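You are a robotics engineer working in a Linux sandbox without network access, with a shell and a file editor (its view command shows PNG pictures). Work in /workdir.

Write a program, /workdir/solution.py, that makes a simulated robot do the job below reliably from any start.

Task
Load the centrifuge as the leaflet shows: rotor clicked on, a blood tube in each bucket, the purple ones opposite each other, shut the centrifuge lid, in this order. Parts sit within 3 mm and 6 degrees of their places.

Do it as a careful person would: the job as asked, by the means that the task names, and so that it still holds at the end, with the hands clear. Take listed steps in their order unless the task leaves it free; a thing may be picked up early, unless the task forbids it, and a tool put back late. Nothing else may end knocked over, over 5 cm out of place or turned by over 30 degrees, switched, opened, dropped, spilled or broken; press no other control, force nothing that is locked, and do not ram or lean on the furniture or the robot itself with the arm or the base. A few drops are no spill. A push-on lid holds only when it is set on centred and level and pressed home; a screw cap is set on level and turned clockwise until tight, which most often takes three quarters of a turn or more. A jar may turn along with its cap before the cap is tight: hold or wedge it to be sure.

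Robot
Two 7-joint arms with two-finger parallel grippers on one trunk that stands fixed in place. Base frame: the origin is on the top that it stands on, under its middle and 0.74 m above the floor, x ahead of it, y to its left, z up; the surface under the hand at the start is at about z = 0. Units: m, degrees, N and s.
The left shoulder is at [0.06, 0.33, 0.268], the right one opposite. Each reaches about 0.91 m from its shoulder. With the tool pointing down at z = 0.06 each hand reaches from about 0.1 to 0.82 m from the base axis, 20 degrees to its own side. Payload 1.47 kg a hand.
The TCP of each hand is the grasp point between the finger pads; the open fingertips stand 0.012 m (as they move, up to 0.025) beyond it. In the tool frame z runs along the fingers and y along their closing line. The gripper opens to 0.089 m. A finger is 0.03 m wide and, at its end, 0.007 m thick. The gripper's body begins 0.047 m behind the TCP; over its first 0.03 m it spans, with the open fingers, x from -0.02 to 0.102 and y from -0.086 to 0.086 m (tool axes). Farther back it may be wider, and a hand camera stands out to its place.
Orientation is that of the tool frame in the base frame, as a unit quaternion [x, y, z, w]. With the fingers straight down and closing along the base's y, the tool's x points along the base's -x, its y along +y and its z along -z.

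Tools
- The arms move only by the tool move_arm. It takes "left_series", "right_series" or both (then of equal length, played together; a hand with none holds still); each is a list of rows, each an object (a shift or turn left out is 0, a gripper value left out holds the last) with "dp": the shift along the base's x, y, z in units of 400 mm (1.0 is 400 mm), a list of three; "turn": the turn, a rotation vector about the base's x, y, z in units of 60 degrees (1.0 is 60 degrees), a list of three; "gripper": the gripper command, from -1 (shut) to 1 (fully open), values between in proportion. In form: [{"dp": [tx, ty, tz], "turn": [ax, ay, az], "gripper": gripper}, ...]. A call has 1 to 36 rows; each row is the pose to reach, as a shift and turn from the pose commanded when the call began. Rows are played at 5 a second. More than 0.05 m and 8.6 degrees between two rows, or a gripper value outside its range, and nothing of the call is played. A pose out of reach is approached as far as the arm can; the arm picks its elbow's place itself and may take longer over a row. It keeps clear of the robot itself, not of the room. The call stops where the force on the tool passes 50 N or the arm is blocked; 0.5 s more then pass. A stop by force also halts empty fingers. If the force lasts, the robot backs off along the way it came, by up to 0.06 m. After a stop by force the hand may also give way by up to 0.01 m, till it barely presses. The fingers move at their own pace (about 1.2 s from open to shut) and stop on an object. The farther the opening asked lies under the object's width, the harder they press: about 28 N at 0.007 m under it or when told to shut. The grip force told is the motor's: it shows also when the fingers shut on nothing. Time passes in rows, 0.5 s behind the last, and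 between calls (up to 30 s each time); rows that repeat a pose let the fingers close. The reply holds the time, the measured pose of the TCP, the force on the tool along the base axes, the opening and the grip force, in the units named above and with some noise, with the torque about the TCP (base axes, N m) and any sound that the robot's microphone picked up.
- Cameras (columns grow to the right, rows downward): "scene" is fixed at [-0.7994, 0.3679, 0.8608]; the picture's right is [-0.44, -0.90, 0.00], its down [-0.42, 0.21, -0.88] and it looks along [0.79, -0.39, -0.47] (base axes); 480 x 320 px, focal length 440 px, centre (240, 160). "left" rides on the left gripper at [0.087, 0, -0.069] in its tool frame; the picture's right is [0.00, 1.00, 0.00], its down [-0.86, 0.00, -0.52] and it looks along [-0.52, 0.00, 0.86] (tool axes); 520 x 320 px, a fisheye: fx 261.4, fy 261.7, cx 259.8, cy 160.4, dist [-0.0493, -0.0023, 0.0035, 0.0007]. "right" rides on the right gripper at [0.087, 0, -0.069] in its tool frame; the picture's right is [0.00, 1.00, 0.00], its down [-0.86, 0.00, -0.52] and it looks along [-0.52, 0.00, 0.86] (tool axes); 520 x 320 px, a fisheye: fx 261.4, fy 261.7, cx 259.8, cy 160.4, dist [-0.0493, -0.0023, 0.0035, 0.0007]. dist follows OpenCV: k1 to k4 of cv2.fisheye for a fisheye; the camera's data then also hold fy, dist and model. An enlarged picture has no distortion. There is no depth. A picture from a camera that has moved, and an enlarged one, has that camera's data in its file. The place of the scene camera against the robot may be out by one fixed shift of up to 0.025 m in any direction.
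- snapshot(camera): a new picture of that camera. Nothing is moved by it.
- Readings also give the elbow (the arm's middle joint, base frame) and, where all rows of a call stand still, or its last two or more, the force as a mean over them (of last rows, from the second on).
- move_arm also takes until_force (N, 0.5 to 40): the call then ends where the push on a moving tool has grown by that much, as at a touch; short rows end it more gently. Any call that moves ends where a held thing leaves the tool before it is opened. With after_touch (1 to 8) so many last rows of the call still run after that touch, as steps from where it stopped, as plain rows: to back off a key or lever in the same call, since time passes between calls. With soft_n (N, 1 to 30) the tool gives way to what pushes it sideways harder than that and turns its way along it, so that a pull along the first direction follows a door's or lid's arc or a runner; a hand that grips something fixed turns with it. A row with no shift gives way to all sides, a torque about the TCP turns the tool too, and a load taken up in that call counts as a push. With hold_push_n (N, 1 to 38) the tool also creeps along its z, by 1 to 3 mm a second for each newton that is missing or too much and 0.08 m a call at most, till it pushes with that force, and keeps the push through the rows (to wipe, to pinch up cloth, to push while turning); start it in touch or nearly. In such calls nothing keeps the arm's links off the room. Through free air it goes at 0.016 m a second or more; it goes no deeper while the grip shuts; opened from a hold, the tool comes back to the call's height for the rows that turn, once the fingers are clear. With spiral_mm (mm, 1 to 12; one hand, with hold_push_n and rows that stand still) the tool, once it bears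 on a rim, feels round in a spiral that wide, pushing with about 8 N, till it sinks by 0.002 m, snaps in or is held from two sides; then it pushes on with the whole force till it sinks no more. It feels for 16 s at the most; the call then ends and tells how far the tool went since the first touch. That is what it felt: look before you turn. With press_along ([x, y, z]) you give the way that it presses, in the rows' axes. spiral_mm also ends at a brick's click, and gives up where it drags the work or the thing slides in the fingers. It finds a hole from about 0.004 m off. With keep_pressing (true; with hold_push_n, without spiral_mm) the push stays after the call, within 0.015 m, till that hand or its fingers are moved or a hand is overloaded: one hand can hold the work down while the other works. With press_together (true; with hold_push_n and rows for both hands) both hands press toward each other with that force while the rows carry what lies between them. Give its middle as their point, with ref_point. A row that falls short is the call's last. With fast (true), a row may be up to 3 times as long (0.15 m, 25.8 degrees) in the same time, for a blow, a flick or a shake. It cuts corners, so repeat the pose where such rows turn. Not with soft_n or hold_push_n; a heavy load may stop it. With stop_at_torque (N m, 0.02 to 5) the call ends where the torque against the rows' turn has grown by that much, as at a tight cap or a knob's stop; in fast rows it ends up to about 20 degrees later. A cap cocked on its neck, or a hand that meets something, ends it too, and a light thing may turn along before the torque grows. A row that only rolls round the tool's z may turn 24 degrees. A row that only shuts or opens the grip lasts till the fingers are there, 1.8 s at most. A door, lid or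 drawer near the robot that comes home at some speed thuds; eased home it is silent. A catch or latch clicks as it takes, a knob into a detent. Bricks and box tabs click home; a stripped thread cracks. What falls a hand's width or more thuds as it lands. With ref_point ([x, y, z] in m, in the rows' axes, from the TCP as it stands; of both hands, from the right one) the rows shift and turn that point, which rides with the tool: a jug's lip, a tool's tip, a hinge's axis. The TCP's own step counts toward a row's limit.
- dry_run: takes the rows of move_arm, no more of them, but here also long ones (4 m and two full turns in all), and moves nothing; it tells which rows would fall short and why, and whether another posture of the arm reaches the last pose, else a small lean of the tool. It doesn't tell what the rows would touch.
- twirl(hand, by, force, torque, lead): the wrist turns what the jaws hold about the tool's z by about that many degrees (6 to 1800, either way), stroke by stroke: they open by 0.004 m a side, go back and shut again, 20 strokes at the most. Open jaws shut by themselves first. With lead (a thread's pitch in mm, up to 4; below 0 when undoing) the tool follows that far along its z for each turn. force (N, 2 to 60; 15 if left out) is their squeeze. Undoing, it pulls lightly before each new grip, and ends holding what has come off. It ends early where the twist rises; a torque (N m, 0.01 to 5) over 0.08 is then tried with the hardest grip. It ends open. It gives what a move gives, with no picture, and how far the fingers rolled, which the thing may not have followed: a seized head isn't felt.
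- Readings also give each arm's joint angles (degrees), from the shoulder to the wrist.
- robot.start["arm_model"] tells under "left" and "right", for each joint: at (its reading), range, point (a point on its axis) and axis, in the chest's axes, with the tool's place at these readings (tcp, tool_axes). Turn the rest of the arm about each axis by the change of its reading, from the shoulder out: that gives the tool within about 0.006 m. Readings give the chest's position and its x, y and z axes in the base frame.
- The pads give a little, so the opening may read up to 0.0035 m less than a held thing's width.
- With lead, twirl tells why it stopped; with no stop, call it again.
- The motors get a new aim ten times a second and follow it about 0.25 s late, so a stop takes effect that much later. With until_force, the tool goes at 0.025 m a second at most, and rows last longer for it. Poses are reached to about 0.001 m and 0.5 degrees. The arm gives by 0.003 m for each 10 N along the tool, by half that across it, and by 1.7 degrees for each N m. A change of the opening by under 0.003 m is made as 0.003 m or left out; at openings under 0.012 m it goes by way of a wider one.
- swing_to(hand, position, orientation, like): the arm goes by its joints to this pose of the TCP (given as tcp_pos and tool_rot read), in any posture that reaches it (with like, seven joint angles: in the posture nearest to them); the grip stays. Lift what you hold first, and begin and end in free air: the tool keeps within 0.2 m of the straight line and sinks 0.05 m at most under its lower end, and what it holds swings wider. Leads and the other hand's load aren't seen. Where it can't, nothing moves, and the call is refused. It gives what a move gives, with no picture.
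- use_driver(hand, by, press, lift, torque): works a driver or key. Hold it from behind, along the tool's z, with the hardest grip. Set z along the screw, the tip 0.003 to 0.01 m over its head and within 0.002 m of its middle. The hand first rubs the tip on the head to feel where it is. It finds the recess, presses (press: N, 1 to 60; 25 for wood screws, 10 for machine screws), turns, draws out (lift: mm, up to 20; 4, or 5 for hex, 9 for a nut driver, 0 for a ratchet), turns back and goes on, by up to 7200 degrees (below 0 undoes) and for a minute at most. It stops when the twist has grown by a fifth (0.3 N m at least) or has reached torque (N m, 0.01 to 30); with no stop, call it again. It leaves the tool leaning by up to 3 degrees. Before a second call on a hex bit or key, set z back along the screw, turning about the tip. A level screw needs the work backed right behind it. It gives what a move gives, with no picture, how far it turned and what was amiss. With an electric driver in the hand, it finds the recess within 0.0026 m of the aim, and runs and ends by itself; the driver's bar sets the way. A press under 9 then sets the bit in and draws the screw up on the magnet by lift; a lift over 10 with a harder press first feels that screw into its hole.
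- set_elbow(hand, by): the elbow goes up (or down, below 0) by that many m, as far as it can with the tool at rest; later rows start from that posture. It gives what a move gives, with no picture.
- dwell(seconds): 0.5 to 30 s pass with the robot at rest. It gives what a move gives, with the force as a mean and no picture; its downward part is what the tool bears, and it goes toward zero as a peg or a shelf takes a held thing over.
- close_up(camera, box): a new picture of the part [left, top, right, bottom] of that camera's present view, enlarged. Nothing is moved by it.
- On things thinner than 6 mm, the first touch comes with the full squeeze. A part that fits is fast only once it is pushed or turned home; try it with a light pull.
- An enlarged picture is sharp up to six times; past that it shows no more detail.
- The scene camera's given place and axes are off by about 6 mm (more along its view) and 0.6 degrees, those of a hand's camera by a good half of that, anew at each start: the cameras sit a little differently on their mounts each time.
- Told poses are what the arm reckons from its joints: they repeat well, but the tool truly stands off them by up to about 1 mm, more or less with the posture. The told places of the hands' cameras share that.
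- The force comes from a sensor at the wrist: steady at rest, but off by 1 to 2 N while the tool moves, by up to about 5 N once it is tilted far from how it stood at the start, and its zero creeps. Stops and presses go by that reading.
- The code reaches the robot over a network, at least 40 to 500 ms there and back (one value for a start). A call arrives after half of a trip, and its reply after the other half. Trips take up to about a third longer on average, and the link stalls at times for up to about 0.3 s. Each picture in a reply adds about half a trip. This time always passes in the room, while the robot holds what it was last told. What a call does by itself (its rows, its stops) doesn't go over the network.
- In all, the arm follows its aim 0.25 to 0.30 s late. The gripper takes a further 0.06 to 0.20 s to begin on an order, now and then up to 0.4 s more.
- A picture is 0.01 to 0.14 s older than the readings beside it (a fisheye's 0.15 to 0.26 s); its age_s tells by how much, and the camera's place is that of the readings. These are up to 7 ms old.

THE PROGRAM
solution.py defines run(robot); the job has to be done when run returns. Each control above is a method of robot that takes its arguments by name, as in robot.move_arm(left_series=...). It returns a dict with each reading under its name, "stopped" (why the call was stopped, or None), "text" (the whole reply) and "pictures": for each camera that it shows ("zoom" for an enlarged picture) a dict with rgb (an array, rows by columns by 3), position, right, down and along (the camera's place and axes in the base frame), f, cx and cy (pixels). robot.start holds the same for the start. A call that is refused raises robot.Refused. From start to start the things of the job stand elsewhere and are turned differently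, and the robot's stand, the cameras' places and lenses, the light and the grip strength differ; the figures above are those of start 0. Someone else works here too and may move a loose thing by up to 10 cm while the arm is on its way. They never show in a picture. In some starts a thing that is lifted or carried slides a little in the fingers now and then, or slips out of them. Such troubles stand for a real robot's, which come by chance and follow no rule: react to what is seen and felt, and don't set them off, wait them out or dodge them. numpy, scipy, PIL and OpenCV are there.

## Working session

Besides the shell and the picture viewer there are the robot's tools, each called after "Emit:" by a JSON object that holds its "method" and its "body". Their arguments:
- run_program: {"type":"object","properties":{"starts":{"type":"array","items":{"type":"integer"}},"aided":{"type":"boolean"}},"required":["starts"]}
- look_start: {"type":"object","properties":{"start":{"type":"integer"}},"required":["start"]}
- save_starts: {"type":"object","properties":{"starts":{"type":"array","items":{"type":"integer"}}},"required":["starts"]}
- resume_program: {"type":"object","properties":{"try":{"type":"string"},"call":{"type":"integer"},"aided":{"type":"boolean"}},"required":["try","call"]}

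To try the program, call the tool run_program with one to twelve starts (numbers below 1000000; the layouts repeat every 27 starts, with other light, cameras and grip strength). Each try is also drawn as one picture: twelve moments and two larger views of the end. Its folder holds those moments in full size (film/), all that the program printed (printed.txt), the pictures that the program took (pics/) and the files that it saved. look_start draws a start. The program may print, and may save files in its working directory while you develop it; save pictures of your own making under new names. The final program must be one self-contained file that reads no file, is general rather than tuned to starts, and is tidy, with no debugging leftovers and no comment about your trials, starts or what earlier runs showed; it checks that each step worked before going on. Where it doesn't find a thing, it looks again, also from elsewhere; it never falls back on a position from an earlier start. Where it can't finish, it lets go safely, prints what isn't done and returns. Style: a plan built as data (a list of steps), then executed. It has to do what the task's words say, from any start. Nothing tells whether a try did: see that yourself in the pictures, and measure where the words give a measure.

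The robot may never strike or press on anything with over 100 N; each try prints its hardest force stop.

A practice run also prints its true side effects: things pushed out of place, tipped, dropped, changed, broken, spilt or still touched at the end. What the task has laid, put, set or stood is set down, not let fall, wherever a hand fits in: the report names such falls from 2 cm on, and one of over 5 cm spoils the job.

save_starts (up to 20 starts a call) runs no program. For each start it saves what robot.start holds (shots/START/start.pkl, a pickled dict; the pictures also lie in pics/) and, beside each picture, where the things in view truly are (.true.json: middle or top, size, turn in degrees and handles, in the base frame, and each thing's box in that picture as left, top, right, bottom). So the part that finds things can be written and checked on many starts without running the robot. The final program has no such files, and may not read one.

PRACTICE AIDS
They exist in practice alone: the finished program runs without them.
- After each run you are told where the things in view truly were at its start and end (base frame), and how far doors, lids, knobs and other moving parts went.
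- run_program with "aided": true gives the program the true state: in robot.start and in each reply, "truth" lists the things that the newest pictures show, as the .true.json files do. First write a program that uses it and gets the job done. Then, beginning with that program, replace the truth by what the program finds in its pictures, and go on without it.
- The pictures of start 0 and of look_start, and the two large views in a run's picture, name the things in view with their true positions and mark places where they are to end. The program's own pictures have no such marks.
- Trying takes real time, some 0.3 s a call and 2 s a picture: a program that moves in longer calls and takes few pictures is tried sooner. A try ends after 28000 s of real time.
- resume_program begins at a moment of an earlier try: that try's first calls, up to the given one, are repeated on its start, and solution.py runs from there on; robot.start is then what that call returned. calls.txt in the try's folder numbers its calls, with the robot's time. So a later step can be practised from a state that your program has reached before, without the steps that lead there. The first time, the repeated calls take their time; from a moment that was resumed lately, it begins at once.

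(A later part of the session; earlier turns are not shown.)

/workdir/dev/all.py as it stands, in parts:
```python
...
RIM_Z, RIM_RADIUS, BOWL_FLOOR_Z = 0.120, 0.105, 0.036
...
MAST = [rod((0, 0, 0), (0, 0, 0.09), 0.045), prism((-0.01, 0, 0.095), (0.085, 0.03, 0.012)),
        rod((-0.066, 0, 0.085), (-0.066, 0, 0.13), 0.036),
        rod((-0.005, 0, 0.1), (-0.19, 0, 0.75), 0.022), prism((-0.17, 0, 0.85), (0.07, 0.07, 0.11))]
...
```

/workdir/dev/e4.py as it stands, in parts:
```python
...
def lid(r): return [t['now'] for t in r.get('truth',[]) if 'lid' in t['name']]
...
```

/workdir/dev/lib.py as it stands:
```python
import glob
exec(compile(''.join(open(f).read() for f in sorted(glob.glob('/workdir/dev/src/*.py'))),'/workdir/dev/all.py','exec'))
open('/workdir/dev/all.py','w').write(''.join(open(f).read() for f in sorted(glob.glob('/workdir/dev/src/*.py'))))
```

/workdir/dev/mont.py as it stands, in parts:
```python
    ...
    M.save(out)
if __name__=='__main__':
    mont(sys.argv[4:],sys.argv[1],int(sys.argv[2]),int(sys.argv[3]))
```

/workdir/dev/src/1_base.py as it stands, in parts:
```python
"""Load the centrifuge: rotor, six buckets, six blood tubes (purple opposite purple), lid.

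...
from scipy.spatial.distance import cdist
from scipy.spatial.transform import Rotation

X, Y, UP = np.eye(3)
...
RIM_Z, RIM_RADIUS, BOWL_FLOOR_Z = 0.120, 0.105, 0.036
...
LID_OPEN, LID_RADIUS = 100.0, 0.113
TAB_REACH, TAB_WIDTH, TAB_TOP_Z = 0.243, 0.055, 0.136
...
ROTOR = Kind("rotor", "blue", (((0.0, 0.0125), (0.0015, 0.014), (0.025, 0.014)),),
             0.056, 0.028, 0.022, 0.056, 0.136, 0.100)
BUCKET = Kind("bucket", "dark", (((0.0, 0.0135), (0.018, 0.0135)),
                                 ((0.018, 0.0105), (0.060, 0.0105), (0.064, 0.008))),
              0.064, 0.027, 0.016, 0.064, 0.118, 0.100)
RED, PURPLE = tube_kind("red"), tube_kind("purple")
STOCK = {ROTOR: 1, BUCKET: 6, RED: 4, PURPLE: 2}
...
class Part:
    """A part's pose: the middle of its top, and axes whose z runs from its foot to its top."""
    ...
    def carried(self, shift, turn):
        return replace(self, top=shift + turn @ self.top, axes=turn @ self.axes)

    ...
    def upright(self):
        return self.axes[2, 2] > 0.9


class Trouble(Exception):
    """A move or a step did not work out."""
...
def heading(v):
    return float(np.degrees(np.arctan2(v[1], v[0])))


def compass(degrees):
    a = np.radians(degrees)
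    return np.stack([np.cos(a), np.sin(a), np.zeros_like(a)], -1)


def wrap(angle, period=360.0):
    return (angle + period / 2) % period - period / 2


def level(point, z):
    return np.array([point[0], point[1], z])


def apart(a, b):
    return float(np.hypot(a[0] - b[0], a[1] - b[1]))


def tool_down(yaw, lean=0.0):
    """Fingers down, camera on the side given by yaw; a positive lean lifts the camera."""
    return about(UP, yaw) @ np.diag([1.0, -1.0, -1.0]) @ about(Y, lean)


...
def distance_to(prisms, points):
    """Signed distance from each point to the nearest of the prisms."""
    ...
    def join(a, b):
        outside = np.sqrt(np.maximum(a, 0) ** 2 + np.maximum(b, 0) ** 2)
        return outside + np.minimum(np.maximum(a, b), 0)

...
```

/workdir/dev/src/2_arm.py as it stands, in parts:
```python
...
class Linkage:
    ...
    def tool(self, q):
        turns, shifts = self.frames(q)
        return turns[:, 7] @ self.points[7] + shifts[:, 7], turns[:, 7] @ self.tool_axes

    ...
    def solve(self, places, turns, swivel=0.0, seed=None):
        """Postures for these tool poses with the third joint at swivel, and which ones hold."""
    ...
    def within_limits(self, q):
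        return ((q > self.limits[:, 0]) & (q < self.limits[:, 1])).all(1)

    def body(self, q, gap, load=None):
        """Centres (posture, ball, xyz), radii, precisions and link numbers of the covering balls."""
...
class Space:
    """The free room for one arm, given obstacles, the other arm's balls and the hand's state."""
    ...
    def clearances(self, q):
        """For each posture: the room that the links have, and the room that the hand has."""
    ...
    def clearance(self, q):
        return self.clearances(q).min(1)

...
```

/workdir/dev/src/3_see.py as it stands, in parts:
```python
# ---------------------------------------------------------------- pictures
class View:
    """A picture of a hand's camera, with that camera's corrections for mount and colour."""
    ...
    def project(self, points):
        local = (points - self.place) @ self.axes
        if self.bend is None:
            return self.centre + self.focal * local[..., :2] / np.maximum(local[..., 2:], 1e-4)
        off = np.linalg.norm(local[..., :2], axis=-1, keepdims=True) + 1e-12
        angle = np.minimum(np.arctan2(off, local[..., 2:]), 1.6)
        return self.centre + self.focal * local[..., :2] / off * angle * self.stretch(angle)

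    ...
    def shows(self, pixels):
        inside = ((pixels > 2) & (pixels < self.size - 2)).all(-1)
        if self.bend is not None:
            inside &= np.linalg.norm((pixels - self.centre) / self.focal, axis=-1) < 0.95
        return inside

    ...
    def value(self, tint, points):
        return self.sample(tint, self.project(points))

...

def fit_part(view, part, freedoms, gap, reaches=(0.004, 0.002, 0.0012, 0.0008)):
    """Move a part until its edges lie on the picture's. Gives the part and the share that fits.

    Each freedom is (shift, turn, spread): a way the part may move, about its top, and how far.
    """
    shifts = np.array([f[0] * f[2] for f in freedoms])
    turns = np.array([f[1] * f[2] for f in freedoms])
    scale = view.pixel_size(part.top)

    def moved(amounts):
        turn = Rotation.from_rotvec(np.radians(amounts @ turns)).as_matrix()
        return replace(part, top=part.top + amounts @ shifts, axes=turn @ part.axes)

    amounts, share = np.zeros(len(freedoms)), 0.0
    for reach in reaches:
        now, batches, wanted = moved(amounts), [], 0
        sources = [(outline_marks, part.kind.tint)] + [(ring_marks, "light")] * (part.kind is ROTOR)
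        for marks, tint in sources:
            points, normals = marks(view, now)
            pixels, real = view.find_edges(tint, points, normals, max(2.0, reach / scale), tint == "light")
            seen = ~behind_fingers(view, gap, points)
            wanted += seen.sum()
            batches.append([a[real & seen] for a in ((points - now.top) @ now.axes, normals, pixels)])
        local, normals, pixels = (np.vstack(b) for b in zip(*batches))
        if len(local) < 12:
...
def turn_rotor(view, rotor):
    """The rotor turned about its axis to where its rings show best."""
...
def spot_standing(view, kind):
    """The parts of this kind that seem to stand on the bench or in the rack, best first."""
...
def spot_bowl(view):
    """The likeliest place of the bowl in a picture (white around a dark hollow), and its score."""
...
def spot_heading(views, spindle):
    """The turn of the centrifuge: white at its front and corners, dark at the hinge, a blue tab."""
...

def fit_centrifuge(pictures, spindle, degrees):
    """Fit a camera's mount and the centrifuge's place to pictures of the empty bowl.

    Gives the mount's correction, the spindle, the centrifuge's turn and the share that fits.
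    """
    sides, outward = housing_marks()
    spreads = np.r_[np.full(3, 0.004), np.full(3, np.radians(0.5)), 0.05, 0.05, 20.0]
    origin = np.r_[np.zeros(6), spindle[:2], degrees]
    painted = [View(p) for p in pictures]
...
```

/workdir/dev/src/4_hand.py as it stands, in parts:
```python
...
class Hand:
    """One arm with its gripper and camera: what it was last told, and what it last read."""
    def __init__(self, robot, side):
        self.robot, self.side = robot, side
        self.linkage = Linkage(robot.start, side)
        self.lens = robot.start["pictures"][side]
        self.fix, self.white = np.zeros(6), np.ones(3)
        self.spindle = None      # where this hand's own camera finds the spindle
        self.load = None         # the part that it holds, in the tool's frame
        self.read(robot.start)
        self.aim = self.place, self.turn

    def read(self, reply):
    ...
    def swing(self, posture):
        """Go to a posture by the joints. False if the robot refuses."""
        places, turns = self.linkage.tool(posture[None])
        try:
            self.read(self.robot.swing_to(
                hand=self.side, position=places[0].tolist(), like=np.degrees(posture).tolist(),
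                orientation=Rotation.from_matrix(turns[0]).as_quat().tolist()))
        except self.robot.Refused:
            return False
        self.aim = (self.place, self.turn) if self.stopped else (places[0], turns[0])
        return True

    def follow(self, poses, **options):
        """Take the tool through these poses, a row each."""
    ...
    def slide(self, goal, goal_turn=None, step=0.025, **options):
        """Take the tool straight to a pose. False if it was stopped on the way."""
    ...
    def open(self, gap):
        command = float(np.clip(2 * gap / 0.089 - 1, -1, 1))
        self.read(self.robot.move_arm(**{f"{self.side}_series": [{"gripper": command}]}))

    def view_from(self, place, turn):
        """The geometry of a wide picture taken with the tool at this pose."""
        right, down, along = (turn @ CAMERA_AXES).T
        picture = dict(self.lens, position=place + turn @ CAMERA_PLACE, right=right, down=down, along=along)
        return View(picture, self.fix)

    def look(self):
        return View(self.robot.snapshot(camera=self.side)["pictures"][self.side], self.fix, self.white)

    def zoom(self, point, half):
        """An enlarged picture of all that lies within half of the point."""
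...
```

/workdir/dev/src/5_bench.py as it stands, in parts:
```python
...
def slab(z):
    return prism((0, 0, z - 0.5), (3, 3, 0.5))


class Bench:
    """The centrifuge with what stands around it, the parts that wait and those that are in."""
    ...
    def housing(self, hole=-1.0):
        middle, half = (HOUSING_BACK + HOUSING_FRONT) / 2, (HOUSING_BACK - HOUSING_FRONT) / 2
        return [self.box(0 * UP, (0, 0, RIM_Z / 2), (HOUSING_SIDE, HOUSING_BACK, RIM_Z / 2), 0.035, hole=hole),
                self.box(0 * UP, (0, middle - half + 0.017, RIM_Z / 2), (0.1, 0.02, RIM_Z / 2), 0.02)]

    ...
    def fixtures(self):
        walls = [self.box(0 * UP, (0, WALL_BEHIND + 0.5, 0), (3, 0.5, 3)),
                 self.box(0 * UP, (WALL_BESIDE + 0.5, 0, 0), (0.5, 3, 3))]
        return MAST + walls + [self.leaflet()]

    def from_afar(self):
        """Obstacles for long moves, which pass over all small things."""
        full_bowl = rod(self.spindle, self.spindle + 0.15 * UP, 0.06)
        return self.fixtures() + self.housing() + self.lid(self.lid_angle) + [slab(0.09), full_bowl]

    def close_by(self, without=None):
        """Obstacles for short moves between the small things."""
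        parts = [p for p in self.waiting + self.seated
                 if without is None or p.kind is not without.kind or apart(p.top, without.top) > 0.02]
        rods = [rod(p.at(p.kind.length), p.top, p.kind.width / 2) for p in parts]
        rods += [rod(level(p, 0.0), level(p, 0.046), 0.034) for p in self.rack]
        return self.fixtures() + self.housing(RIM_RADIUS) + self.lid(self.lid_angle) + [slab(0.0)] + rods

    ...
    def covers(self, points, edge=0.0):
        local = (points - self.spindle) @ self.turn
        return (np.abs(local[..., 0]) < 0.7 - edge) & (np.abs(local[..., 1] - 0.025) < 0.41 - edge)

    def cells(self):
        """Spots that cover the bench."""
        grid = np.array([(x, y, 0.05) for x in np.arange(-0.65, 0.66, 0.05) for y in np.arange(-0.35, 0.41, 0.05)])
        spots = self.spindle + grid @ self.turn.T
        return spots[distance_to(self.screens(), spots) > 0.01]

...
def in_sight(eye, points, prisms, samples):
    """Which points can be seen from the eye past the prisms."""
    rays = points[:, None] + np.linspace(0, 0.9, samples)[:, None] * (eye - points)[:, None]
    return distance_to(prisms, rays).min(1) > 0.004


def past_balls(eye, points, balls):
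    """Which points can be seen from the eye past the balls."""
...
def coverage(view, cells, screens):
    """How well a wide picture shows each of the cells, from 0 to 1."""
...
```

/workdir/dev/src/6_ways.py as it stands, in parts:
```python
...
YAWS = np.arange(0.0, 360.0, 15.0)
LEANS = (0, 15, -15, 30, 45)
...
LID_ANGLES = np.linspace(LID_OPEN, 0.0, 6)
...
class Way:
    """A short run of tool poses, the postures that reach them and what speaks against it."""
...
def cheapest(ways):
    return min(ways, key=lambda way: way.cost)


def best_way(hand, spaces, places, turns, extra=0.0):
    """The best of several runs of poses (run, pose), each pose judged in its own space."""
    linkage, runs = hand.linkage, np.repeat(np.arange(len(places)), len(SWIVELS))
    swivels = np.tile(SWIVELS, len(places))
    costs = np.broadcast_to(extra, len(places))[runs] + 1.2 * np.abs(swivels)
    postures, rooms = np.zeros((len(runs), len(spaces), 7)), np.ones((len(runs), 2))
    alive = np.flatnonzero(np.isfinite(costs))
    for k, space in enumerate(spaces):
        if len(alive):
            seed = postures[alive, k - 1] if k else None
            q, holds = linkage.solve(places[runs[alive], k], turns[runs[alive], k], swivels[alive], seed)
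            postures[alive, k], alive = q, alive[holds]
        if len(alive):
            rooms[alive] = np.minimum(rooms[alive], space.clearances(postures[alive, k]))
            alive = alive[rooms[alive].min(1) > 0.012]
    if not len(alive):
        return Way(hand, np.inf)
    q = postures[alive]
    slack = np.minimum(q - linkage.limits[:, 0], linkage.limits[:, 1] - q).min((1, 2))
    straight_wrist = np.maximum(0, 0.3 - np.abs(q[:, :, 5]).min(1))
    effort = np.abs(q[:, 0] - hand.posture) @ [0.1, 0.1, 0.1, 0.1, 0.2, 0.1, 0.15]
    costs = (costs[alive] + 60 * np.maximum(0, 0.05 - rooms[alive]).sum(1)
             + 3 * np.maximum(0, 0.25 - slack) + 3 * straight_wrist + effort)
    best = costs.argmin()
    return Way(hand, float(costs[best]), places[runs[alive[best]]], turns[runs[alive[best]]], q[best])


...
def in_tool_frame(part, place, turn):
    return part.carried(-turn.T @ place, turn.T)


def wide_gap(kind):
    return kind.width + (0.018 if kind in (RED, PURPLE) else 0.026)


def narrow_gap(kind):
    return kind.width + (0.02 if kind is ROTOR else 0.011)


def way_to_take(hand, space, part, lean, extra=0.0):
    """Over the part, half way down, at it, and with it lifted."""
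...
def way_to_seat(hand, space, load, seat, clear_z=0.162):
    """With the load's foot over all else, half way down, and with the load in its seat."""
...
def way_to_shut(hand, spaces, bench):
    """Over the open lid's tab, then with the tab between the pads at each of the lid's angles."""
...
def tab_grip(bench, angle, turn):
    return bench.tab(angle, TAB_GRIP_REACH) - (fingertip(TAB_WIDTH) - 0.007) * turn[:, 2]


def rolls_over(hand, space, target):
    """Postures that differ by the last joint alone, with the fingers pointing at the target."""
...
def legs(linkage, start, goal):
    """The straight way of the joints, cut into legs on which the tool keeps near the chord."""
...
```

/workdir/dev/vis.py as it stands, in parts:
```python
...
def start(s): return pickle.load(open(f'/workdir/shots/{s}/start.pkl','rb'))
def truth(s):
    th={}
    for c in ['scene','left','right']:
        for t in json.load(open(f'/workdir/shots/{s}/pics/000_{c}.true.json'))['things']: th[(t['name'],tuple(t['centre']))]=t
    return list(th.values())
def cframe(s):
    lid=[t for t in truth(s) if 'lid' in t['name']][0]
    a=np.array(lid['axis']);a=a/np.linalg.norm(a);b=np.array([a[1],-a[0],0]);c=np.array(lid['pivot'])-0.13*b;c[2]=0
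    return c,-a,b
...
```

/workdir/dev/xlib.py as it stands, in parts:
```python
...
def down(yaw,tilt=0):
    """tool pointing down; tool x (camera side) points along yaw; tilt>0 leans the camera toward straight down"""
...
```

```bash
cd /workdir; python3 - <<'E'
p='dev/src/4_hand.py'; s=open(p).read()
s=s.replace('''        self.read(robot.start)
''','''        self.barred = []         # postures that the robot has refused
        self.read(robot.start)
''')
s=s.replace('''        except self.robot.Refused:
            return False
''','''        except self.robot.Refused:
            self.barred.append(posture)
            return False
''')
open(p,'w').write(s)
p='dev/src/6_ways.py'; s=open(p).read()
s=s.replace('''    best = costs.argmin()
''','''    for posture in hand.barred:
        costs += 20 * (np.abs(q[:, 0] - posture).max(1) < 0.2)
    best = costs.argmin()
''')
open(p,'w').write(s)
p='dev/src/3_see.py'; s=open(p).read()
s=s.replace('''def fit_centrifuge(''','''def spot_lid(view, bench):
    """The lid's angle by where its blue tab shows, or None."""
    side = bench.turn[:, 0]

    def score(angle):
        def blue(reaches, asides):
            points = np.array([bench.tab(angle, r) + a * side for r in reaches for a in asides])
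            return (view.value("blue", points) * view.shows(view.project(points))).mean()
        return blue((0.234, 0.243, 0.252), (-0.02, 0, 0.02)) - 0.5 * blue((0.22, 0.266), (-0.015, 0.015))

    best = max(np.arange(-3.0, LID_OPEN + 5, 0.5), key=score)
    return float(best) if score(best) > 0.15 else None


def fit_centrifuge(''')
open(p,'w').write(s)
E
cat > dev/src/7_job.py <<'E'
# ---------------------------------------------------------------- the job
STILL = np.zeros(3)


class Job:
    """Both hands at the bench, and the steps that they can carry out."""

    def __init__(self, robot):
        self.robot = robot
        self.hands = [Hand(robot, side) for side in ("left", "right")]
        self.bench = None
        self.last_hand = None
        self.cells = self.unseen = None
        self.failures = []       # place and tool turn of each look or grasp that came to nothing

    def other(self, hand):
        return self.hands[1 - self.hands.index(hand)]

    @property
    def workers(self):
        """The hands that reach the centrifuge."""
        return [hand for hand in self.hands if hand.spindle is not None]

    # ------------------------------------------------------------ getting about
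    def column(self, hand):
        """Balls that cover what an arm cannot move out of the way."""
        x, y, _ = hand.linkage.shoulder
        return np.array([(x, y, z, 0.06 if z < 0.25 else 0.085) for z in np.arange(0.0, 0.5, 0.06)])

    def far_space(self, hand, other=None):
        prisms = self.bench.from_afar() if self.bench else MAST + [slab(0.4)]
        other = self.other(hand).balls() if other is None else other
        return Space(hand.linkage, prisms, other, max(hand.gap, 0.03), hand.load)

    def near_space(self, hand, gap, prisms):
        return Space(hand.linkage, prisms, self.column(self.other(hand)), gap, precise=True)

    def check_move(self, hand):
        """Raise if the last move was stopped, noting whether the load is still there."""
        reason = hand.stopped
        if reason and hand.load:
            where = hand.held
            hand.open(0.0)
            if hand.gap < hand.load.kind.width - 0.005:
                hand.load = None
                self.miss(where.top, 0.2)
                raise Trouble(f"the {where.kind.name} slipped out of the fingers")
        if reason:
            raise Trouble(reason)

    def go(self, hand, goal):
        for _ in range(4):
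            route = self.far_space(hand).route(hand.posture, goal, hand.barred)
            if route is None:
                break
            for posture in [p for a, b in zip([hand.posture, *route], route) for p in legs(hand.linkage, a, b)]:
                if not hand.swing(posture):
                    break
                self.check_move(hand)
            else:
                return
        raise Trouble(f"no free way for the {hand.side} arm")

    def make_way(self, hand, postures):
        """Park the other arm if it is near where this one is going."""
        idle = self.other(hand)
        wanted = hand.balls(np.vstack([np.linspace(hand.posture, postures[0], 4)[1:], postures]), 2)

        def distance(posture):
            balls = idle.balls(posture, 2)
            return (cdist(balls[:, :3], wanted[:, :3]) - balls[:, 3:] - wanted[:, 3]).min()

        now = distance(idle.posture)
        if now > 0.11:
            return
        grid = np.array([(b, r, z) for b in np.radians(np.arange(-165, 166, 15))
                         for r, z in ((0.18, 0.5), (0.3, 0.35), (0.3, 0.5), (0.42, 0.3))])
        parks = idle.linkage.upright(*grid.T)
        parks[:, 6] = idle.posture[6]
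        parks = parks[idle.linkage.within_limits(parks) & (self.far_space(idle).clearance(parks) > 0.045)]
        places = idle.linkage.tool(parks)[0]
        distances = np.array([distance(q) for q in parks])
        merits = (3 * np.minimum(distances, 0.12) + np.minimum(distances, 0.25) + 0.05 * self.bench.covers(places)
                  + 0.3 * np.minimum(np.linalg.norm(places - self.bench.spindle, axis=1), 0.8)
                  - 0.03 * np.abs(parks - idle.posture).max(1))
        for best in np.argsort(-merits)[:6]:
            if distances[best] > now + 0.01 and self.far_space(idle).route(idle.posture, parks[best]) is not None:
                return self.go(idle, parks[best])

    def approach(self, hand, postures):
        """Bring the hand to the first of the postures, with all of them free of the other arm."""
        self.make_way(hand, postures)
        if Space(hand.linkage, [slab(-1)], self.other(hand).balls(), hand.gap).clearance(postures).min() < 0.008:
            hand.barred.append(postures[0])
            raise Trouble("the other arm is in the way")
        self.go(hand, postures[0])
        self.last_hand = hand

    # ------------------------------------------------------------ finding things
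    def find_centrifuge(self):
        views = [View(self.robot.start["pictures"][hand.side]) for hand in self.hands]
        found = [spot_bowl(view) for view in views]
        for hand, roll in [(hand, roll) for roll in (0.0, 2.0, -2.0, 1.0, -1.0) for hand in self.hands]:
            if max(score for _, score in found) > 0.55:
                break
            self.go(hand, np.r_[hand.posture[:6], roll])
            views.append(hand.look())
            found.append(spot_bowl(views[-1]))
        spindle, score = max(found, key=lambda f: f[1])
        if score < 0.45:
            raise Trouble("the centrifuge is not in sight")
        self.bench = Bench(spindle, spot_heading(views, spindle))

    def measure_centrifuge(self):
        """Each hand that reaches the bowl pictures it from four sides, which also trues its camera."""
        bench = self.bench
        for hand in sorted(self.hands, key=lambda h: apart(h.linkage.shoulder, bench.spindle)):
            bowl = bench.spindle + RIM_Z * UP
            postures = rolls_over(hand, self.far_space(hand, self.column(self.other(hand))), bowl)
            if hand.spindle is not None or postures is None:
                continue
            self.approach(hand, postures)
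            pictures = []
            for posture in postures:
                if pictures and not hand.swing(posture):
                    continue
                self.check_move(hand)
                pictures.append(hand.zoom(bowl, 0.15).picture)
            fix, spindle, degrees, share = fit_centrifuge(pictures, bench.spindle, bench.degrees)
            if share < 0.4:
                raise Trouble("the bowl does not look as it should")
            hand.fix, hand.spindle = fix, spindle
            hand.white = housing_white([View(p, fix) for p in pictures], spindle)
            if len(self.workers) == 1:
                bench.spindle, bench.degrees = spindle, degrees
        if not self.workers:
            raise Trouble("no hand reaches the centrifuge")

    def survey(self, hand, view, balls=None):
        """Bring the list of waiting parts up to date with a wide picture."""
        bench, screens = self.bench, self.bench.screens()
        balls = np.vstack([h.balls() for h in self.hands]) if balls is None else balls

        def visible(part):
            points = np.array([part.top, part.at(0.02), part.at(0.05)])
            clear = in_sight(view.place, points, screens, 70) & past_balls(view.place, points, balls)
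            return bench.covers(part.top) and clear[:2].all() and (clear[2] or part.kind is not BUCKET)

        for kind in STOCK:
            found = [part for part in spot_standing(view, kind) if visible(part)]
            for known in [part for part in bench.waiting if part.kind is kind]:
                twin = min(found, key=lambda p: apart(p.top, known.top), default=None)
                if twin and apart(twin.top, known.top) < min(0.024, twin.doubt + known.doubt):
                    found.remove(twin)
                    known.score = max(known.score, twin.score)
                    if twin.doubt < known.doubt:
                        known.top, known.doubt = twin.top, twin.doubt
                elif coverage(view, known.top[None], screens)[0] > 0.7 and visible(known):
                    known.score -= 0.3
            bench.waiting += found
        bench.waiting = [part for part in bench.waiting if part.score > 0.15]
        self.unseen *= 1 - 0.85 * coverage(view, self.cells, screens)

    def miss(self, place, spread):
        """Something should lie near this place: look there first."""
        self.unseen += 3 * np.exp(-0.5 * (np.linalg.norm((self.cells - place)[:, :2], axis=1) / spread) ** 2)

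    @cached_property
    def vantages(self):
        """Postures to look from: hand, posture, and how well each cell shows from there."""
        found, screens = [], self.bench.screens()
        for hand in self.hands:
            poses = [(level(hand.linkage.shoulder, z) + radius * compass(bearing), tool_down(bearing + yaw, 15))
                     for bearing in np.arange(-150.0, 151.0, 25.0) for yaw in (0, 75, -75, 130, -130)
                     for radius, z in ((0.24, 0.33), (0.4, 0.33), (0.55, 0.27))]
            places, turns = (np.array(column) for column in zip(*poses))
            postures, holds = hand.linkage.solve(places, turns)
            holds &= self.far_space(hand, self.column(self.other(hand))).clearance(postures) > 0.04
            found += [(hand, q, coverage(hand.view_from(p, r), self.cells, screens))
                      for q, p, r in zip(postures[holds], places[holds], turns[holds])]
        return found

    def search(self):
        """Take a wide picture of the part of the bench that has been seen least."""
        def merit(vantage):
            hand, posture, shown = vantage
            effort = np.abs(posture - hand.posture).max() + 1.5 * (hand is not self.last_hand)
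            return shown @ self.unseen / (1 + 0.12 * effort)

        best = max(range(len(self.vantages)), key=lambda i: merit(self.vantages[i]))
        hand, posture, _ = self.vantages.pop(best)
        self.approach(hand, posture[None])
        self.survey(hand, hand.look())

    def survey_bench(self):
        bench = self.bench
        self.cells = bench.cells()
        self.unseen = np.where(np.linalg.norm(self.cells - bench.spindle, axis=1) < 0.5, 1.0, 0.2)
        for hand in self.hands:
            at_start = [h.balls(np.radians(self.robot.start[f"{h.side}_joint angles"])) for h in self.hands]
            self.survey(hand, View(hand.lens, hand.fix, hand.white), np.vstack(at_start))
        for _ in range(6):
            sure = [part.kind for part in bench.waiting if part.score > 0.3 + 0.25 * (part.kind is BUCKET)]
            if all(sure.count(kind) >= count for kind, count in STOCK.items()):
                break
            self.search()

    # ------------------------------------------------------------ taking a part
    def plan_grasp(self, part, number):
        """The best way to take this part such that the same hand can also seat it."""
        bench, kind, best = self.bench, part.kind, Way(None, np.inf)
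        prisms = bench.close_by(without=part)
        failed = [turn[:, 0] for place, turn in self.failures if apart(place, part.top) < 0.02]
        repeats = sum(2.0 * np.maximum(compass(YAWS) @ side, 0) ** 2 for side in failed)
        for lean in LEANS:
            for hand in self.workers:
                extra = abs(lean) / 15 + 0.8 * (hand is not self.last_hand)
                if extra >= best.cost:
                    continue
                way = way_to_take(hand, self.near_space(hand, wide_gap(kind), prisms), part, lean, extra + repeats)
                if way.cost < best.cost:
                    load = in_tool_frame(part, way.places[2], way.turns[2])
                    way.cost += self.plan_seating(hand, load, number).cost
                    best = cheapest([best, way])
        return best

    def plan_seating(self, hand, load, number):
        space = self.near_space(hand, narrow_gap(load.kind), self.bench.close_by())
        return way_to_seat(hand, space, load, self.bench.seat(load.kind, number, hand.spindle))

    def choose(self, kind, number):
        """A waiting part of this kind and the way to it. Looks around if there is none."""
        def trust(part):
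            return min(part.score, 0.7) - 0.2 * sum(apart(p, part.top) < 0.02 for p, _ in self.failures)

        for looks in range(10):
            bar = 0.3 + 0.15 * (kind is BUCKET) if looks < 3 else -0.3
            parts = [part for part in self.bench.waiting if part.kind is kind and trust(part) >= bar]
            for part in sorted(parts, key=lambda p: 0.2 * apart(p.top, self.last_hand.linkage.shoulder) - trust(p)):
                way = self.plan_grasp(part, number)
                if np.isfinite(way.cost):
                    return part, way
            self.search()
        raise Trouble(f"no {kind.name} found within reach")

    def examine(self, hand, part):
        """The part as a close picture shows it, or None if it does not stand there."""
        kind = part.kind
        view = hand.zoom(part.at(0.02), 0.08 if kind is ROTOR else 0.05)
        guesses = [p for p in spot_standing(view, kind) if apart(p.top, part.top) < 0.024]
        freedoms = [(X, STILL, 0.01), (Y, STILL, 0.01)] + [(STILL, UP, 10)] * (kind is ROTOR)
        for guess in guesses[:2]:
            if kind is ROTOR:
                guess = turn_rotor(view, fit_part(view, guess, freedoms[:2], hand.gap, rings=False)[0])
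            seen, share = fit_part(view, guess, freedoms, hand.gap)
            if share > 0.5:
                return replace(seen, score=1.0, doubt=0.003)
        return None

    def take(self, kind, number):
        bench = self.bench
        for _ in range(8):
            part, way = self.choose(kind, number)
            hand = way.hand
            self.approach(hand, way.postures)
            hand.open(wide_gap(kind))
            seen = self.examine(hand, part)
            bench.waiting.remove(part)
            if seen is None:
                self.failures.append((part.top, hand.turn))
                self.miss(part.top, 0.08)
                self.survey(hand, hand.look())
            elif apart(seen.top, part.top) > 0.012:
                bench.waiting.append(seen)
            else:
                self.grasp(hand, seen, way.places + seen.top - part.top)
                return hand
        raise Trouble(f"no {kind.name} was where it seemed to be")

    def grasp(self, hand, part, places):
        kind = part.kind
        over, _, at, _, lifted = places
        if kind in (RED, PURPLE):
            self.bench.rack.append(part.top)
        hand.slide(over)
        if hand.slide(at, step=0.005, until_force=6):
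            hand.open(0.0)
        if abs(hand.gap - kind.width + 0.001) > 0.004:
            hand.open(wide_gap(kind))
            hand.slide(over)
            self.failures.append((part.top, hand.turn))
            self.miss(part.top, 0.08)
            self.survey(hand, hand.look())
            raise Trouble(f"the fingers missed the {kind.name}")
        hand.load = in_tool_frame(part, hand.place, hand.turn)
        hand.load.top[1] = 0.0
        hand.slide(lifted)
        self.check_move(hand)

    # ------------------------------------------------------------ seating a part
    def examine_load(self, hand):
        """See how the part lies in the fingers now."""
        kind = hand.load.kind
        view = hand.zoom(hand.held.at(0.03), 0.07 if kind is ROTOR else 0.05)
        x, y, z = view.tool_turn.T
        held = hand.load.carried(view.tool_place, view.tool_turn)
        freedoms = [(x, STILL, 0.0015), (y, STILL, 0.0005), (z, STILL, 0.005), (STILL, y, 2.0)]
        freedoms += [(STILL, held.axes[:, 2], 3.0)] * (kind is ROTOR)
        seen, share = fit_part(view, held, freedoms, hand.gap)
        if share > 0.5:
            hand.load = in_tool_frame(seen, view.tool_place, view.tool_turn)

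    def insert(self, hand, number):
        """Lower the held part into its seat until it bears on something."""
        kind = hand.load.kind
        seat = self.bench.seat(kind, number, hand.spindle)
        way = self.plan_seating(hand, hand.load, number)
        if not np.isfinite(way.cost):
            raise Trouble(f"the {kind.name} cannot be brought to its seat")
        self.approach(hand, way.postures)
        axes = way.turns[0] @ hand.load.axes
        self.examine_load(hand)
        turn = axes @ hand.load.axes.T
        at = seat.top - turn @ hand.load.top
        depth = kind.entry_z + kind.length - kind.seat_z
        hand.slide(at + (depth + 0.012) * UP, turn)
        self.check_move(hand)
        hand.slide(at - 0.005 * UP, step=0.004, until_force=4)
        if hand.place[2] > at[2] + 0.005:
            hand.follow([hand.aim] * 2, hold_push_n=8, spiral_mm=6, press_along=[0, 0, -1])
            hand.aim = hand.place, hand.turn
        if hand.place[2] > at[2] + 0.012:
            hand.slide(level(hand.place, way.places[0, 2]))
            raise Trouble(f"the {kind.name} did not go into its seat")
        return seat

    def click_on(self, hand):
        """Press the rotor down until it snaps on, then try it with a light pull."""
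        for force in (30, 38):
            touching = hand.place
            hand.slide(touching - 0.018 * UP, step=0.0008, until_force=force)
            snapped = hand.clicked
            hand.slide(hand.place + 0.0003 * hand.force[2] * UP)
            pressed = hand.place
            hand.slide(pressed + 0.007 * UP, step=0.001, until_force=5)
            fast = hand.place[2] < pressed[2] + 0.005 and bool(hand.stopped)
            hand.slide(pressed)
            if snapped or fast:
                return
        hand.slide(hand.place + 0.08 * UP)
        raise Trouble("the rotor did not snap on")

    def check_seat(self, hand, seat):
        """Look whether the part sits in its seat, and note it if it does."""
        kind = seat.kind
        view = hand.zoom(seat.at(0.02), 0.075 if kind is ROTOR else 0.04)
        freedoms = [(X, STILL, 0.0015), (Y, STILL, 0.0015), (UP, STILL, 0.003)]
        if kind is ROTOR:
            seat, freedoms = turn_rotor(view, seat), freedoms + [(STILL, UP, 10)]
        seen, share = fit_part(view, seat, freedoms, hand.gap)
        if share < 0.45 or np.linalg.norm(seen.top - seat.top) > 0.005:
            return False
        if kind is ROTOR:
            self.bench.rotor_degrees = self.bench.degrees + wrap(heading(seen.axes[:, 0]) - self.bench.degrees, 60)
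        self.bench.seated.append(seat)
        return True

    def load(self, kind, number):
        hand = next((h for h in self.hands if h.load), None) or self.take(kind, number)
        seat = self.insert(hand, number)
        if kind is ROTOR:
            self.click_on(hand)
        hand.open(narrow_gap(kind))
        hand.load = None
        hand.slide(level(hand.place, 0.215))
        if not self.check_seat(hand, seat):
            raise Trouble(f"the {kind.name} is not in its seat")

    # ------------------------------------------------------------ the lid, and the end
    def plan_shutting(self, hand):
        bench = self.bench
        bench.spindle = hand.spindle
        fixed = bench.fixtures() + [slab(0.0), bench.box(0 * UP, (0, 0, 0.05), (0.12, 0.145, 0.055))]
        spaces = [self.near_space(hand, 0.075, fixed + bench.lid(angle, spare=0.012)) for angle in LID_ANGLES]
        return way_to_shut(hand, spaces, bench)

    def shut_lid(self):
        """Take the lid by the sides of its tab and ease it down."""
        bench = self.bench
        way = cheapest(self.plan_shutting(hand) for hand in self.workers)
        if not np.isfinite(way.cost):
            raise Trouble("the lid is out of reach")
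        hand = way.hand
        bench.spindle = hand.spindle
        self.approach(hand, way.postures)
        hand.open(0.075)
        print("lid", spot_lid(hand.zoom(bench.tab(LID_OPEN), 0.06), bench))
        if hand.slide(way.places[1], step=0.005, until_force=6):
            hand.open(TAB_WIDTH - 0.003)
        leans = Slerp(LID_ANGLES[::-1], Rotation.from_matrix(way.turns[-2:0:-1]))
        angles = LID_OPEN - (LID_OPEN - 4) * np.sin(np.linspace(0, np.pi / 2, 31)[1:]) ** 2
        hand.follow([(tab_grip(bench, a, r), r) for a, r in zip(angles, leans(angles).as_matrix())])
        hand.slide(way.places[-2] - 0.004 * UP, way.turns[-2], step=0.001, until_force=12)
        hand.open(0.072)
        hand.slide(way.places[-1])
        bench.lid_angle = 0.0
        print("lid", spot_lid(hand.zoom(bench.tab(0.0), 0.06), bench))

    def stand_clear(self):
        for hand in self.hands:
            if hand.place[2] < 0.28:
                hand.slide(level(hand.place, 0.3))


@dataclass(frozen=True)
class Step:
    words: str
    action: callable
    arguments: tuple = ()


PLAN = [
    Step("find the centrifuge", Job.find_centrifuge),
    Step("measure the centrifuge", Job.measure_centrifuge),
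    Step("look for the parts", Job.survey_bench),
    Step("click the rotor on", Job.load, (ROTOR, 0)),
    *(Step(f"hang a bucket in ring {n + 1}", Job.load, (BUCKET, n)) for n in range(6)),
    *(Step(f"put a red tube in bucket {n + 1}", Job.load, (RED, n)) for n in (1, 2, 4, 5)),
    *(Step(f"put a purple tube in bucket {n + 1}", Job.load, (PURPLE, n)) for n in (0, 3)),
    Step("shut the lid", Job.shut_lid),
    Step("take the hands away", Job.stand_clear),
]


def carry_out(job, step, attempts=4):
    for _ in range(attempts):
        try:
            step.action(job, *step.arguments)
            return True
        except Trouble as trouble:
            print(f"{step.words}: {trouble}")
    return False


def run(robot):
    job = Job(robot)
    for index, step in enumerate(PLAN):
        if not carry_out(job, step):
            print("Not done: " + "; ".join(later.words for later in PLAN[index:]))
            return
    print("The centrifuge is loaded and shut.")
E
python3 - <<'E'
p='/workdir/dev/src/3_see.py'; s=open(p).read()
s=s.replace("def fit_part(view, part, freedoms, gap, reaches=(0.004, 0.002, 0.0012, 0.0008)):","def fit_part(view, part, freedoms, gap, rings=True, reaches=(0.004, 0.002, 0.0012, 0.0008)):")
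s=s.replace('[(ring_marks, "light")] * (part.kind is ROTOR)','[(ring_marks, "light")] * (rings and part.kind is ROTOR)')
s=s.replace('''def spot_lid(''','''def housing_white(views, spindle):
    """The colour that a camera gives the white top of the housing, at unit brightness."""
    rim = spindle + RIM_Z * UP + 0.113 * compass(np.arange(0, 360, 5.0))
    colours = []
    for view in views:
        pixels = view.project(rim)
        u, v = pixels[view.shows(pixels)].astype(int).T
        colours.append(view.colours[v, u])
    colours = np.vstack(colours)
    white = np.median(colours[colours.sum(1) >= np.median(colours.sum(1))], 0)
    return white / white.mean()


def spot_lid(''')
open(p,'w').write(s)
p='/workdir/dev/src/1_base.py'; s=open(p).read()
s=s.replace("import Rotation\n","import Rotation, Slerp\n")
open(p,'w').write(s)
E
cat > dev/mock.py <<'E'
"""offline planner test: perception replaced by the truth, motion by ideal kinematics"""
import sys,time; sys.path.insert(0,'/workdir/dev')
from lib import *
import vis
class Mock:
    class Refused(Exception): pass
    def __init__(s,start): s.start=start; s.swings=0; s.travel=0
def fake(job):
    def swing(h,q):
        job.robot.swings+=1; job.robot.travel+=np.degrees(np.abs(q-h.posture).max())
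        p,r=h.linkage.tool(q[None]);h.place,h.turn,h.posture=p[0],r[0],q;h.aim=(p[0],r[0]);h.stopped=None;return True
    for h in job.hands: h.swing=lambda q,h=h:swing(h,q)
def put(h,q):
    p,r=h.linkage.tool(q[None]);h.place,h.turn,h.posture=p[0],r[0],q
def lean_of(R): return round(float(np.degrees(np.arcsin(R[2,0]))))
def trial(s,seed=None):
    d=vis.start(s);c,r,b=vis.cframe(s);c=c+0.012*b;T=vis.truth(s)
    job=Job(Mock(d));fake(job);B=job.bench=Bench(c,heading(r));out=[];t0=time.process_time()
    for hand in sorted(job.hands,key=lambda h:apart(h.linkage.shoulder,c)):
        P=rolls_over(hand,job.far_space(hand,job.column(job.other(hand))),c+RIM_Z*UP)
        if P is None: out.append(hand.side[0].upper()+'-');continue
        job.approach(hand,P);put(hand,P[-1]);hand.spindle=c;out.append(hand.side[0].upper()+str(round(np.degrees(np.arccos(-hand.turn[2,2]+-1e-9)))))
    for t in T:
        k={'rotor':ROTOR,'bucket':BUCKET,'blood tube':RED}.get(t['name'])
        if k: B.waiting.append(Part(k,level(t['centre'],k.rest_z),np.eye(3),1.0))
    B.rotor_degrees=B.degrees
    for k in (ROTOR,BUCKET,RED):
        n=0
        for part in sorted([p for p in B.waiting if p.kind is k],key=lambda p:apart(p.top,job.last_hand.linkage.shoulder)):
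            try:
                w=job.plan_grasp(part,n)
                if not np.isfinite(w.cost): out.append(f'!!{k.name[0]}{part.top[:2].round(3)}');continue
                h=w.hand;job.approach(h,w.postures);B.waiting.remove(part);h.gap=k.width
                h.load=in_tool_frame(part,w.places[2],w.turns[2]);put(h,w.postures[-1])
                v=job.plan_seating(h,h.load,n);job.approach(h,v.postures);h.load=None;put(h,v.postures[0])
                B.seated.append(B.seat(k,n,c));n+=1
                L=lean_of(w.turns[0]);out.append(f"{h.side[0].upper()}{w.cost:.1f}"+(f'/{L}' if L else ''))
            except Trouble as e: out.append(f'!!{e}{part.top[:2].round(3)}');h.load=None
        out.append('|')
    w=cheapest(job.plan_shutting(h) for h in job.workers)
    if np.isfinite(w.cost):
        try: job.approach(w.hand,w.postures)
        except Trouble as e: out.append(f'!!{e}')
        out.append(f'lid {w.hand.side[0]} {w.cost:.1f} {lean_of(w.turns[0])} {lean_of(w.turns[-1])}')
    else: out.append('!!lid')
    print(s,' '.join(out),'swings',job.robot.swings,round(job.robot.travel),f'cpu {time.process_time()-t0:.0f}',flush=True)
if __name__=='__main__':
    for s in (map(int,sys.argv[1:]) if sys.argv[1:] else range(27)): trial(s)
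E
OMP_NUM_THREADS=1 python3 dev/mock.py 0 1 4 10 21
```

```text
0 R0 L0 R1.5 | R4.5/15 R4.3/15 R1.8 R1.1 R3.4 R3.1 | R1.0 R0.7 R0.6 R0.3 R0.2 R0.2 | lid r 0.6 0 0 swings 67 2695 cpu 9
1 L- R0 !!r[0.574 0.414] | R1.7/-15 R4.4/15 R7.7/-15 R0.7 R0.3 !!b[0.17  0.408] | R1.7/-15 R1.9/-15 R1.4/-15 R1.3/-15 R1.4 R3.4/15 | !!lid swings 45 2655 cpu 8
4 R0 L0 R1.4 | R5.3/30 !!b[ 0.167 -0.294] L5.6/-15 R4.2 R1.1 L3.2 | R1.5 R0.4 R0.4 R0.3 R0.2 R0.2 | lid r 0.8 0 0 swings 66 3425 cpu 13
10 R0 L0 !!no free way for the right arm[ 0.676 -0.197] | !!the other arm is in the way[0.111 0.21 ] !!the other arm is in the way[ 0.068 -0.042] !!the other arm is in the way[ 0.078 -0.137] !!the other arm is in the way[ 0.265 -0.189] !!the other arm is in the way[ 0.281 -0.242] !!the other arm is in the way[ 0.428 -0.219] | !!the other arm is in the way[0.109 0.037] !!the other arm is in the way[0.159 0.035] !!the other arm is in the way[0.209 0.032] !!the other arm is in the way[0.111 0.085] !!the other arm is in the way[0.161 0.082] !!the other arm is in the way[0.211 0.08 ] | !!the other arm is in the way lid r 1.0 20 0 swings 24 763 cpu 18Traceback (most recent call last):
  File "/workdir/dev/mock.py", line 48, in <module>
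    for s in (map(int,sys.argv[1:]) if sys.argv[1:] else range(27)): trial(s)
                                                                     ~~~~~^^^
  File "/workdir/dev/mock.py", line 22, in trial
    job.approach(hand,P);put(hand,P[-1]);hand.spindle=c;out.append(hand.side[0].upper()+str(round(np.degrees(np.arccos(-hand.turn[2,2]+-1e-9)))))
    ~~~~~~~~~~~~^^^^^^^^
  File "/workdir/dev/all.py", line 1182, in approach
    self.go(hand, postures[0])
    ~~~~~~~^^^^^^^^^^^^^^^^^^^
  File "/workdir/dev/all.py", line 1148, in go
    raise Trouble(f"no free way for the {hand.side} arm")
lib.Trouble: no free way for the right arm
```

```bash
cd /workdir; cat > dev/plot.py <<'E'
from lib import *
from PIL import Image
def top(job,extra=(),title='',S=330):
    W=560;im=np.full((W,W,3),255,np.uint8)
    def px(p): return (int(W/2-p[1]*S),int(W*0.62-p[0]*S))
    B=job.bench
    g=np.stack(np.meshgrid((W*0.62-np.arange(0,W,2))/S,(W/2-np.arange(0,W,2))/S,indexing='ij'),-1)
    for z,col in ((0.06,215),(0.25,170)):
        P=np.concatenate([g,np.full(g.shape[:2]+(1,),z)],-1)
        m=distance_to(B.fixtures()+B.housing(RIM_RADIUS)+B.lid(B.lid_angle),P)<0
        im[np.kron(m,np.ones((2,2)))>0]=col
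    for p in B.waiting+B.seated: cv2.circle(im,px(p.top),max(2,int(p.kind.width/2*S)),{'blue':(0,0,255),'dark':(0,0,0),'red':(255,0,0),'purple':(160,0,200)}[p.kind.tint],-1)
    for balls,col in [(job.hands[0].balls(),(0,140,0)),(job.hands[1].balls(),(230,120,0))]+[(b,(0,170,230)) for b in extra]:
        for b in balls: cv2.circle(im,px(b),int(b[3]*S),col,1,cv2.LINE_AA)
    cv2.putText(im,title,(4,16),0,0.5,(0,0,0));cv2.rectangle(im,(0,0),(W-1,W-1),(0,0,0));return im
def save(ims,f='/workdir/v/m1.png',cols=3):
    while len(ims)%cols: ims.append(ims[0]*0+255)
    Image.fromarray(np.vstack([np.hstack(ims[i:i+cols]) for i in range(0,len(ims),cols)])).save(f)
def why(space,q):
    c,r,pr,l=space.linkage.body(q[None],space.gap,space.load);c=c[0]
    D=np.array([distance_to([p],c) for p in space.prisms]+[(cdist(c,space.other[:,:3])-space.other[:,3]).min(1)])-r
    if space.precise: D=D*pr
    D[:,l<2]=9;i,j=np.unravel_index(D.argmin(),D.shape)
    return f'clear {space.clearances(q)[0].round(3)} worst {D[i,j]:.3f} prism {i if i<len(space.prisms) else "other"} link {l[j]} at {c[j].round(3)}'
E
cat > dev/t3.py <<'E'
from mock import *
from plot import *
ims=[]
for s in (1,4,10,21,26,0):
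    d=vis.start(s);c,r,b=vis.cframe(s);c=c+0.012*b;T=vis.truth(s)
    job=Job(Mock(d));fake(job);B=job.bench=Bench(c,heading(r))
    for t in T:
        k={'rotor':ROTOR,'bucket':BUCKET,'blood tube':RED}.get(t['name'])
        if k: B.waiting.append(Part(k,level(t['centre'],k.rest_z),np.eye(3),1.0))
    ims.append(top(job,title=str(s)))
    for h in job.hands:
        sp=job.far_space(h);print(s,h.side,'start',np.degrees(h.posture).round(),why(sp,h.posture))
        if s in(1,21):
            turn=tool_down(heading(c-h.linkage.shoulder));q,ok=h.linkage.solve((c+0.22*UP)[None],turn[None]);print('   ',ok,np.degrees(q).round(),why(job.far_space(h,job.column(job.other(h))),q[0]))
print(np.degrees(h.linkage.limits).T)
save(ims)
E
cd dev; OMP_NUM_THREADS=1 python3 t3.py
```

```text
1 left start [  57.  -31.   -9.   74.   -7.  136. -136.] clear [0.065 0.143] worst 0.093 prism 5 link 3 at [0.008 0.425 0.545]
    [ True] [[  3. -43.   0. 154.   0.  69.  -0.]] clear [0.021 0.058] worst 0.021 prism 5 link 4 at [-0.097  0.422  0.518]
1 right start [  46.    1.    6.   68.   -0.  111. -127.] clear [0.068 0.143] worst 0.123 prism 13 link 2 at [ 0.123 -0.391  0.263]
    [False] [[68. 62.  0. 23. -0. 95.  0.]] clear [0.07  0.052] worst 0.052 prism 10 link 7 at [0.26  0.338 0.265]
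4 left start [  54.    9.    3.   58.   -1.  113. -124.] clear [0.068 0.112] worst 0.112 prism other link 7 at [ 0.227 -0.052  0.584]
4 right start [-58. -30.  18.  95.   9. 114. 141.] clear [0.075 0.226] worst 0.112 prism other link 4 at [ 0.111 -0.194  0.608]
10 left start [  81.    1.  -56.   68.    1.  111. -155.] clear [0.012 0.119] worst 0.012 prism 5 link 4 at [0.143 0.376 0.562]
10 right start [  53.  -36.  -26.   95.  -17.  117. -156.] clear [0.069 0.318] worst 0.124 prism 13 link 2 at [ 0.132 -0.379  0.264]
21 left start [-54. -33.  15.  83.  10. 129. 145.] clear [0.074 0.295] worst 0.107 prism 9 link 2 at [0.133 0.281 0.264]
    [ True] [[  6. -37.   0. 151.  -0.  66.   0.]] clear [0.071 0.024] worst 0.024 prism 10 link 7 at [0.435 0.291 0.297]
21 right start [-50. -37.  25. 100.  16. 114. 157.] clear [-0.009  0.013] worst -0.009 prism 6 link 2 at [-0.005 -0.389  0.264]
    [False] [[66. 57.  0. 33. -0. 91.  0.]] clear [0.01  0.053] worst 0.010 prism 6 link 2 at [ 0.138 -0.37   0.265]
26 left start [  55.  -36.   -9.   88.   -6.  127. -136.] clear [0.068 0.096] worst 0.071 prism 5 link 3 at [-0.007  0.44   0.536]
26 right start [  46.    5.    9.   63.   -1.  112. -125.] clear [0.068 0.096] worst 0.096 prism other link 7 at [0.229 0.032 0.585]
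0 left start [  49.    4.    5.   65.   -0.  112. -126.] clear [0.068 0.097] worst 0.097 prism other link 7 at [ 0.319 -0.09   0.553]
0 right start [  75.  -40.  -23.   90.  -18.  127. -134.] clear [0.068 0.097] worst 0.097 prism other link 7 at [ 0.273 -0.215  0.585]
[[-169. -112. -169.    0. -169.  -89. -167.]
 [ 169.  114.  169.  178.  169.  172.  167.]]
```

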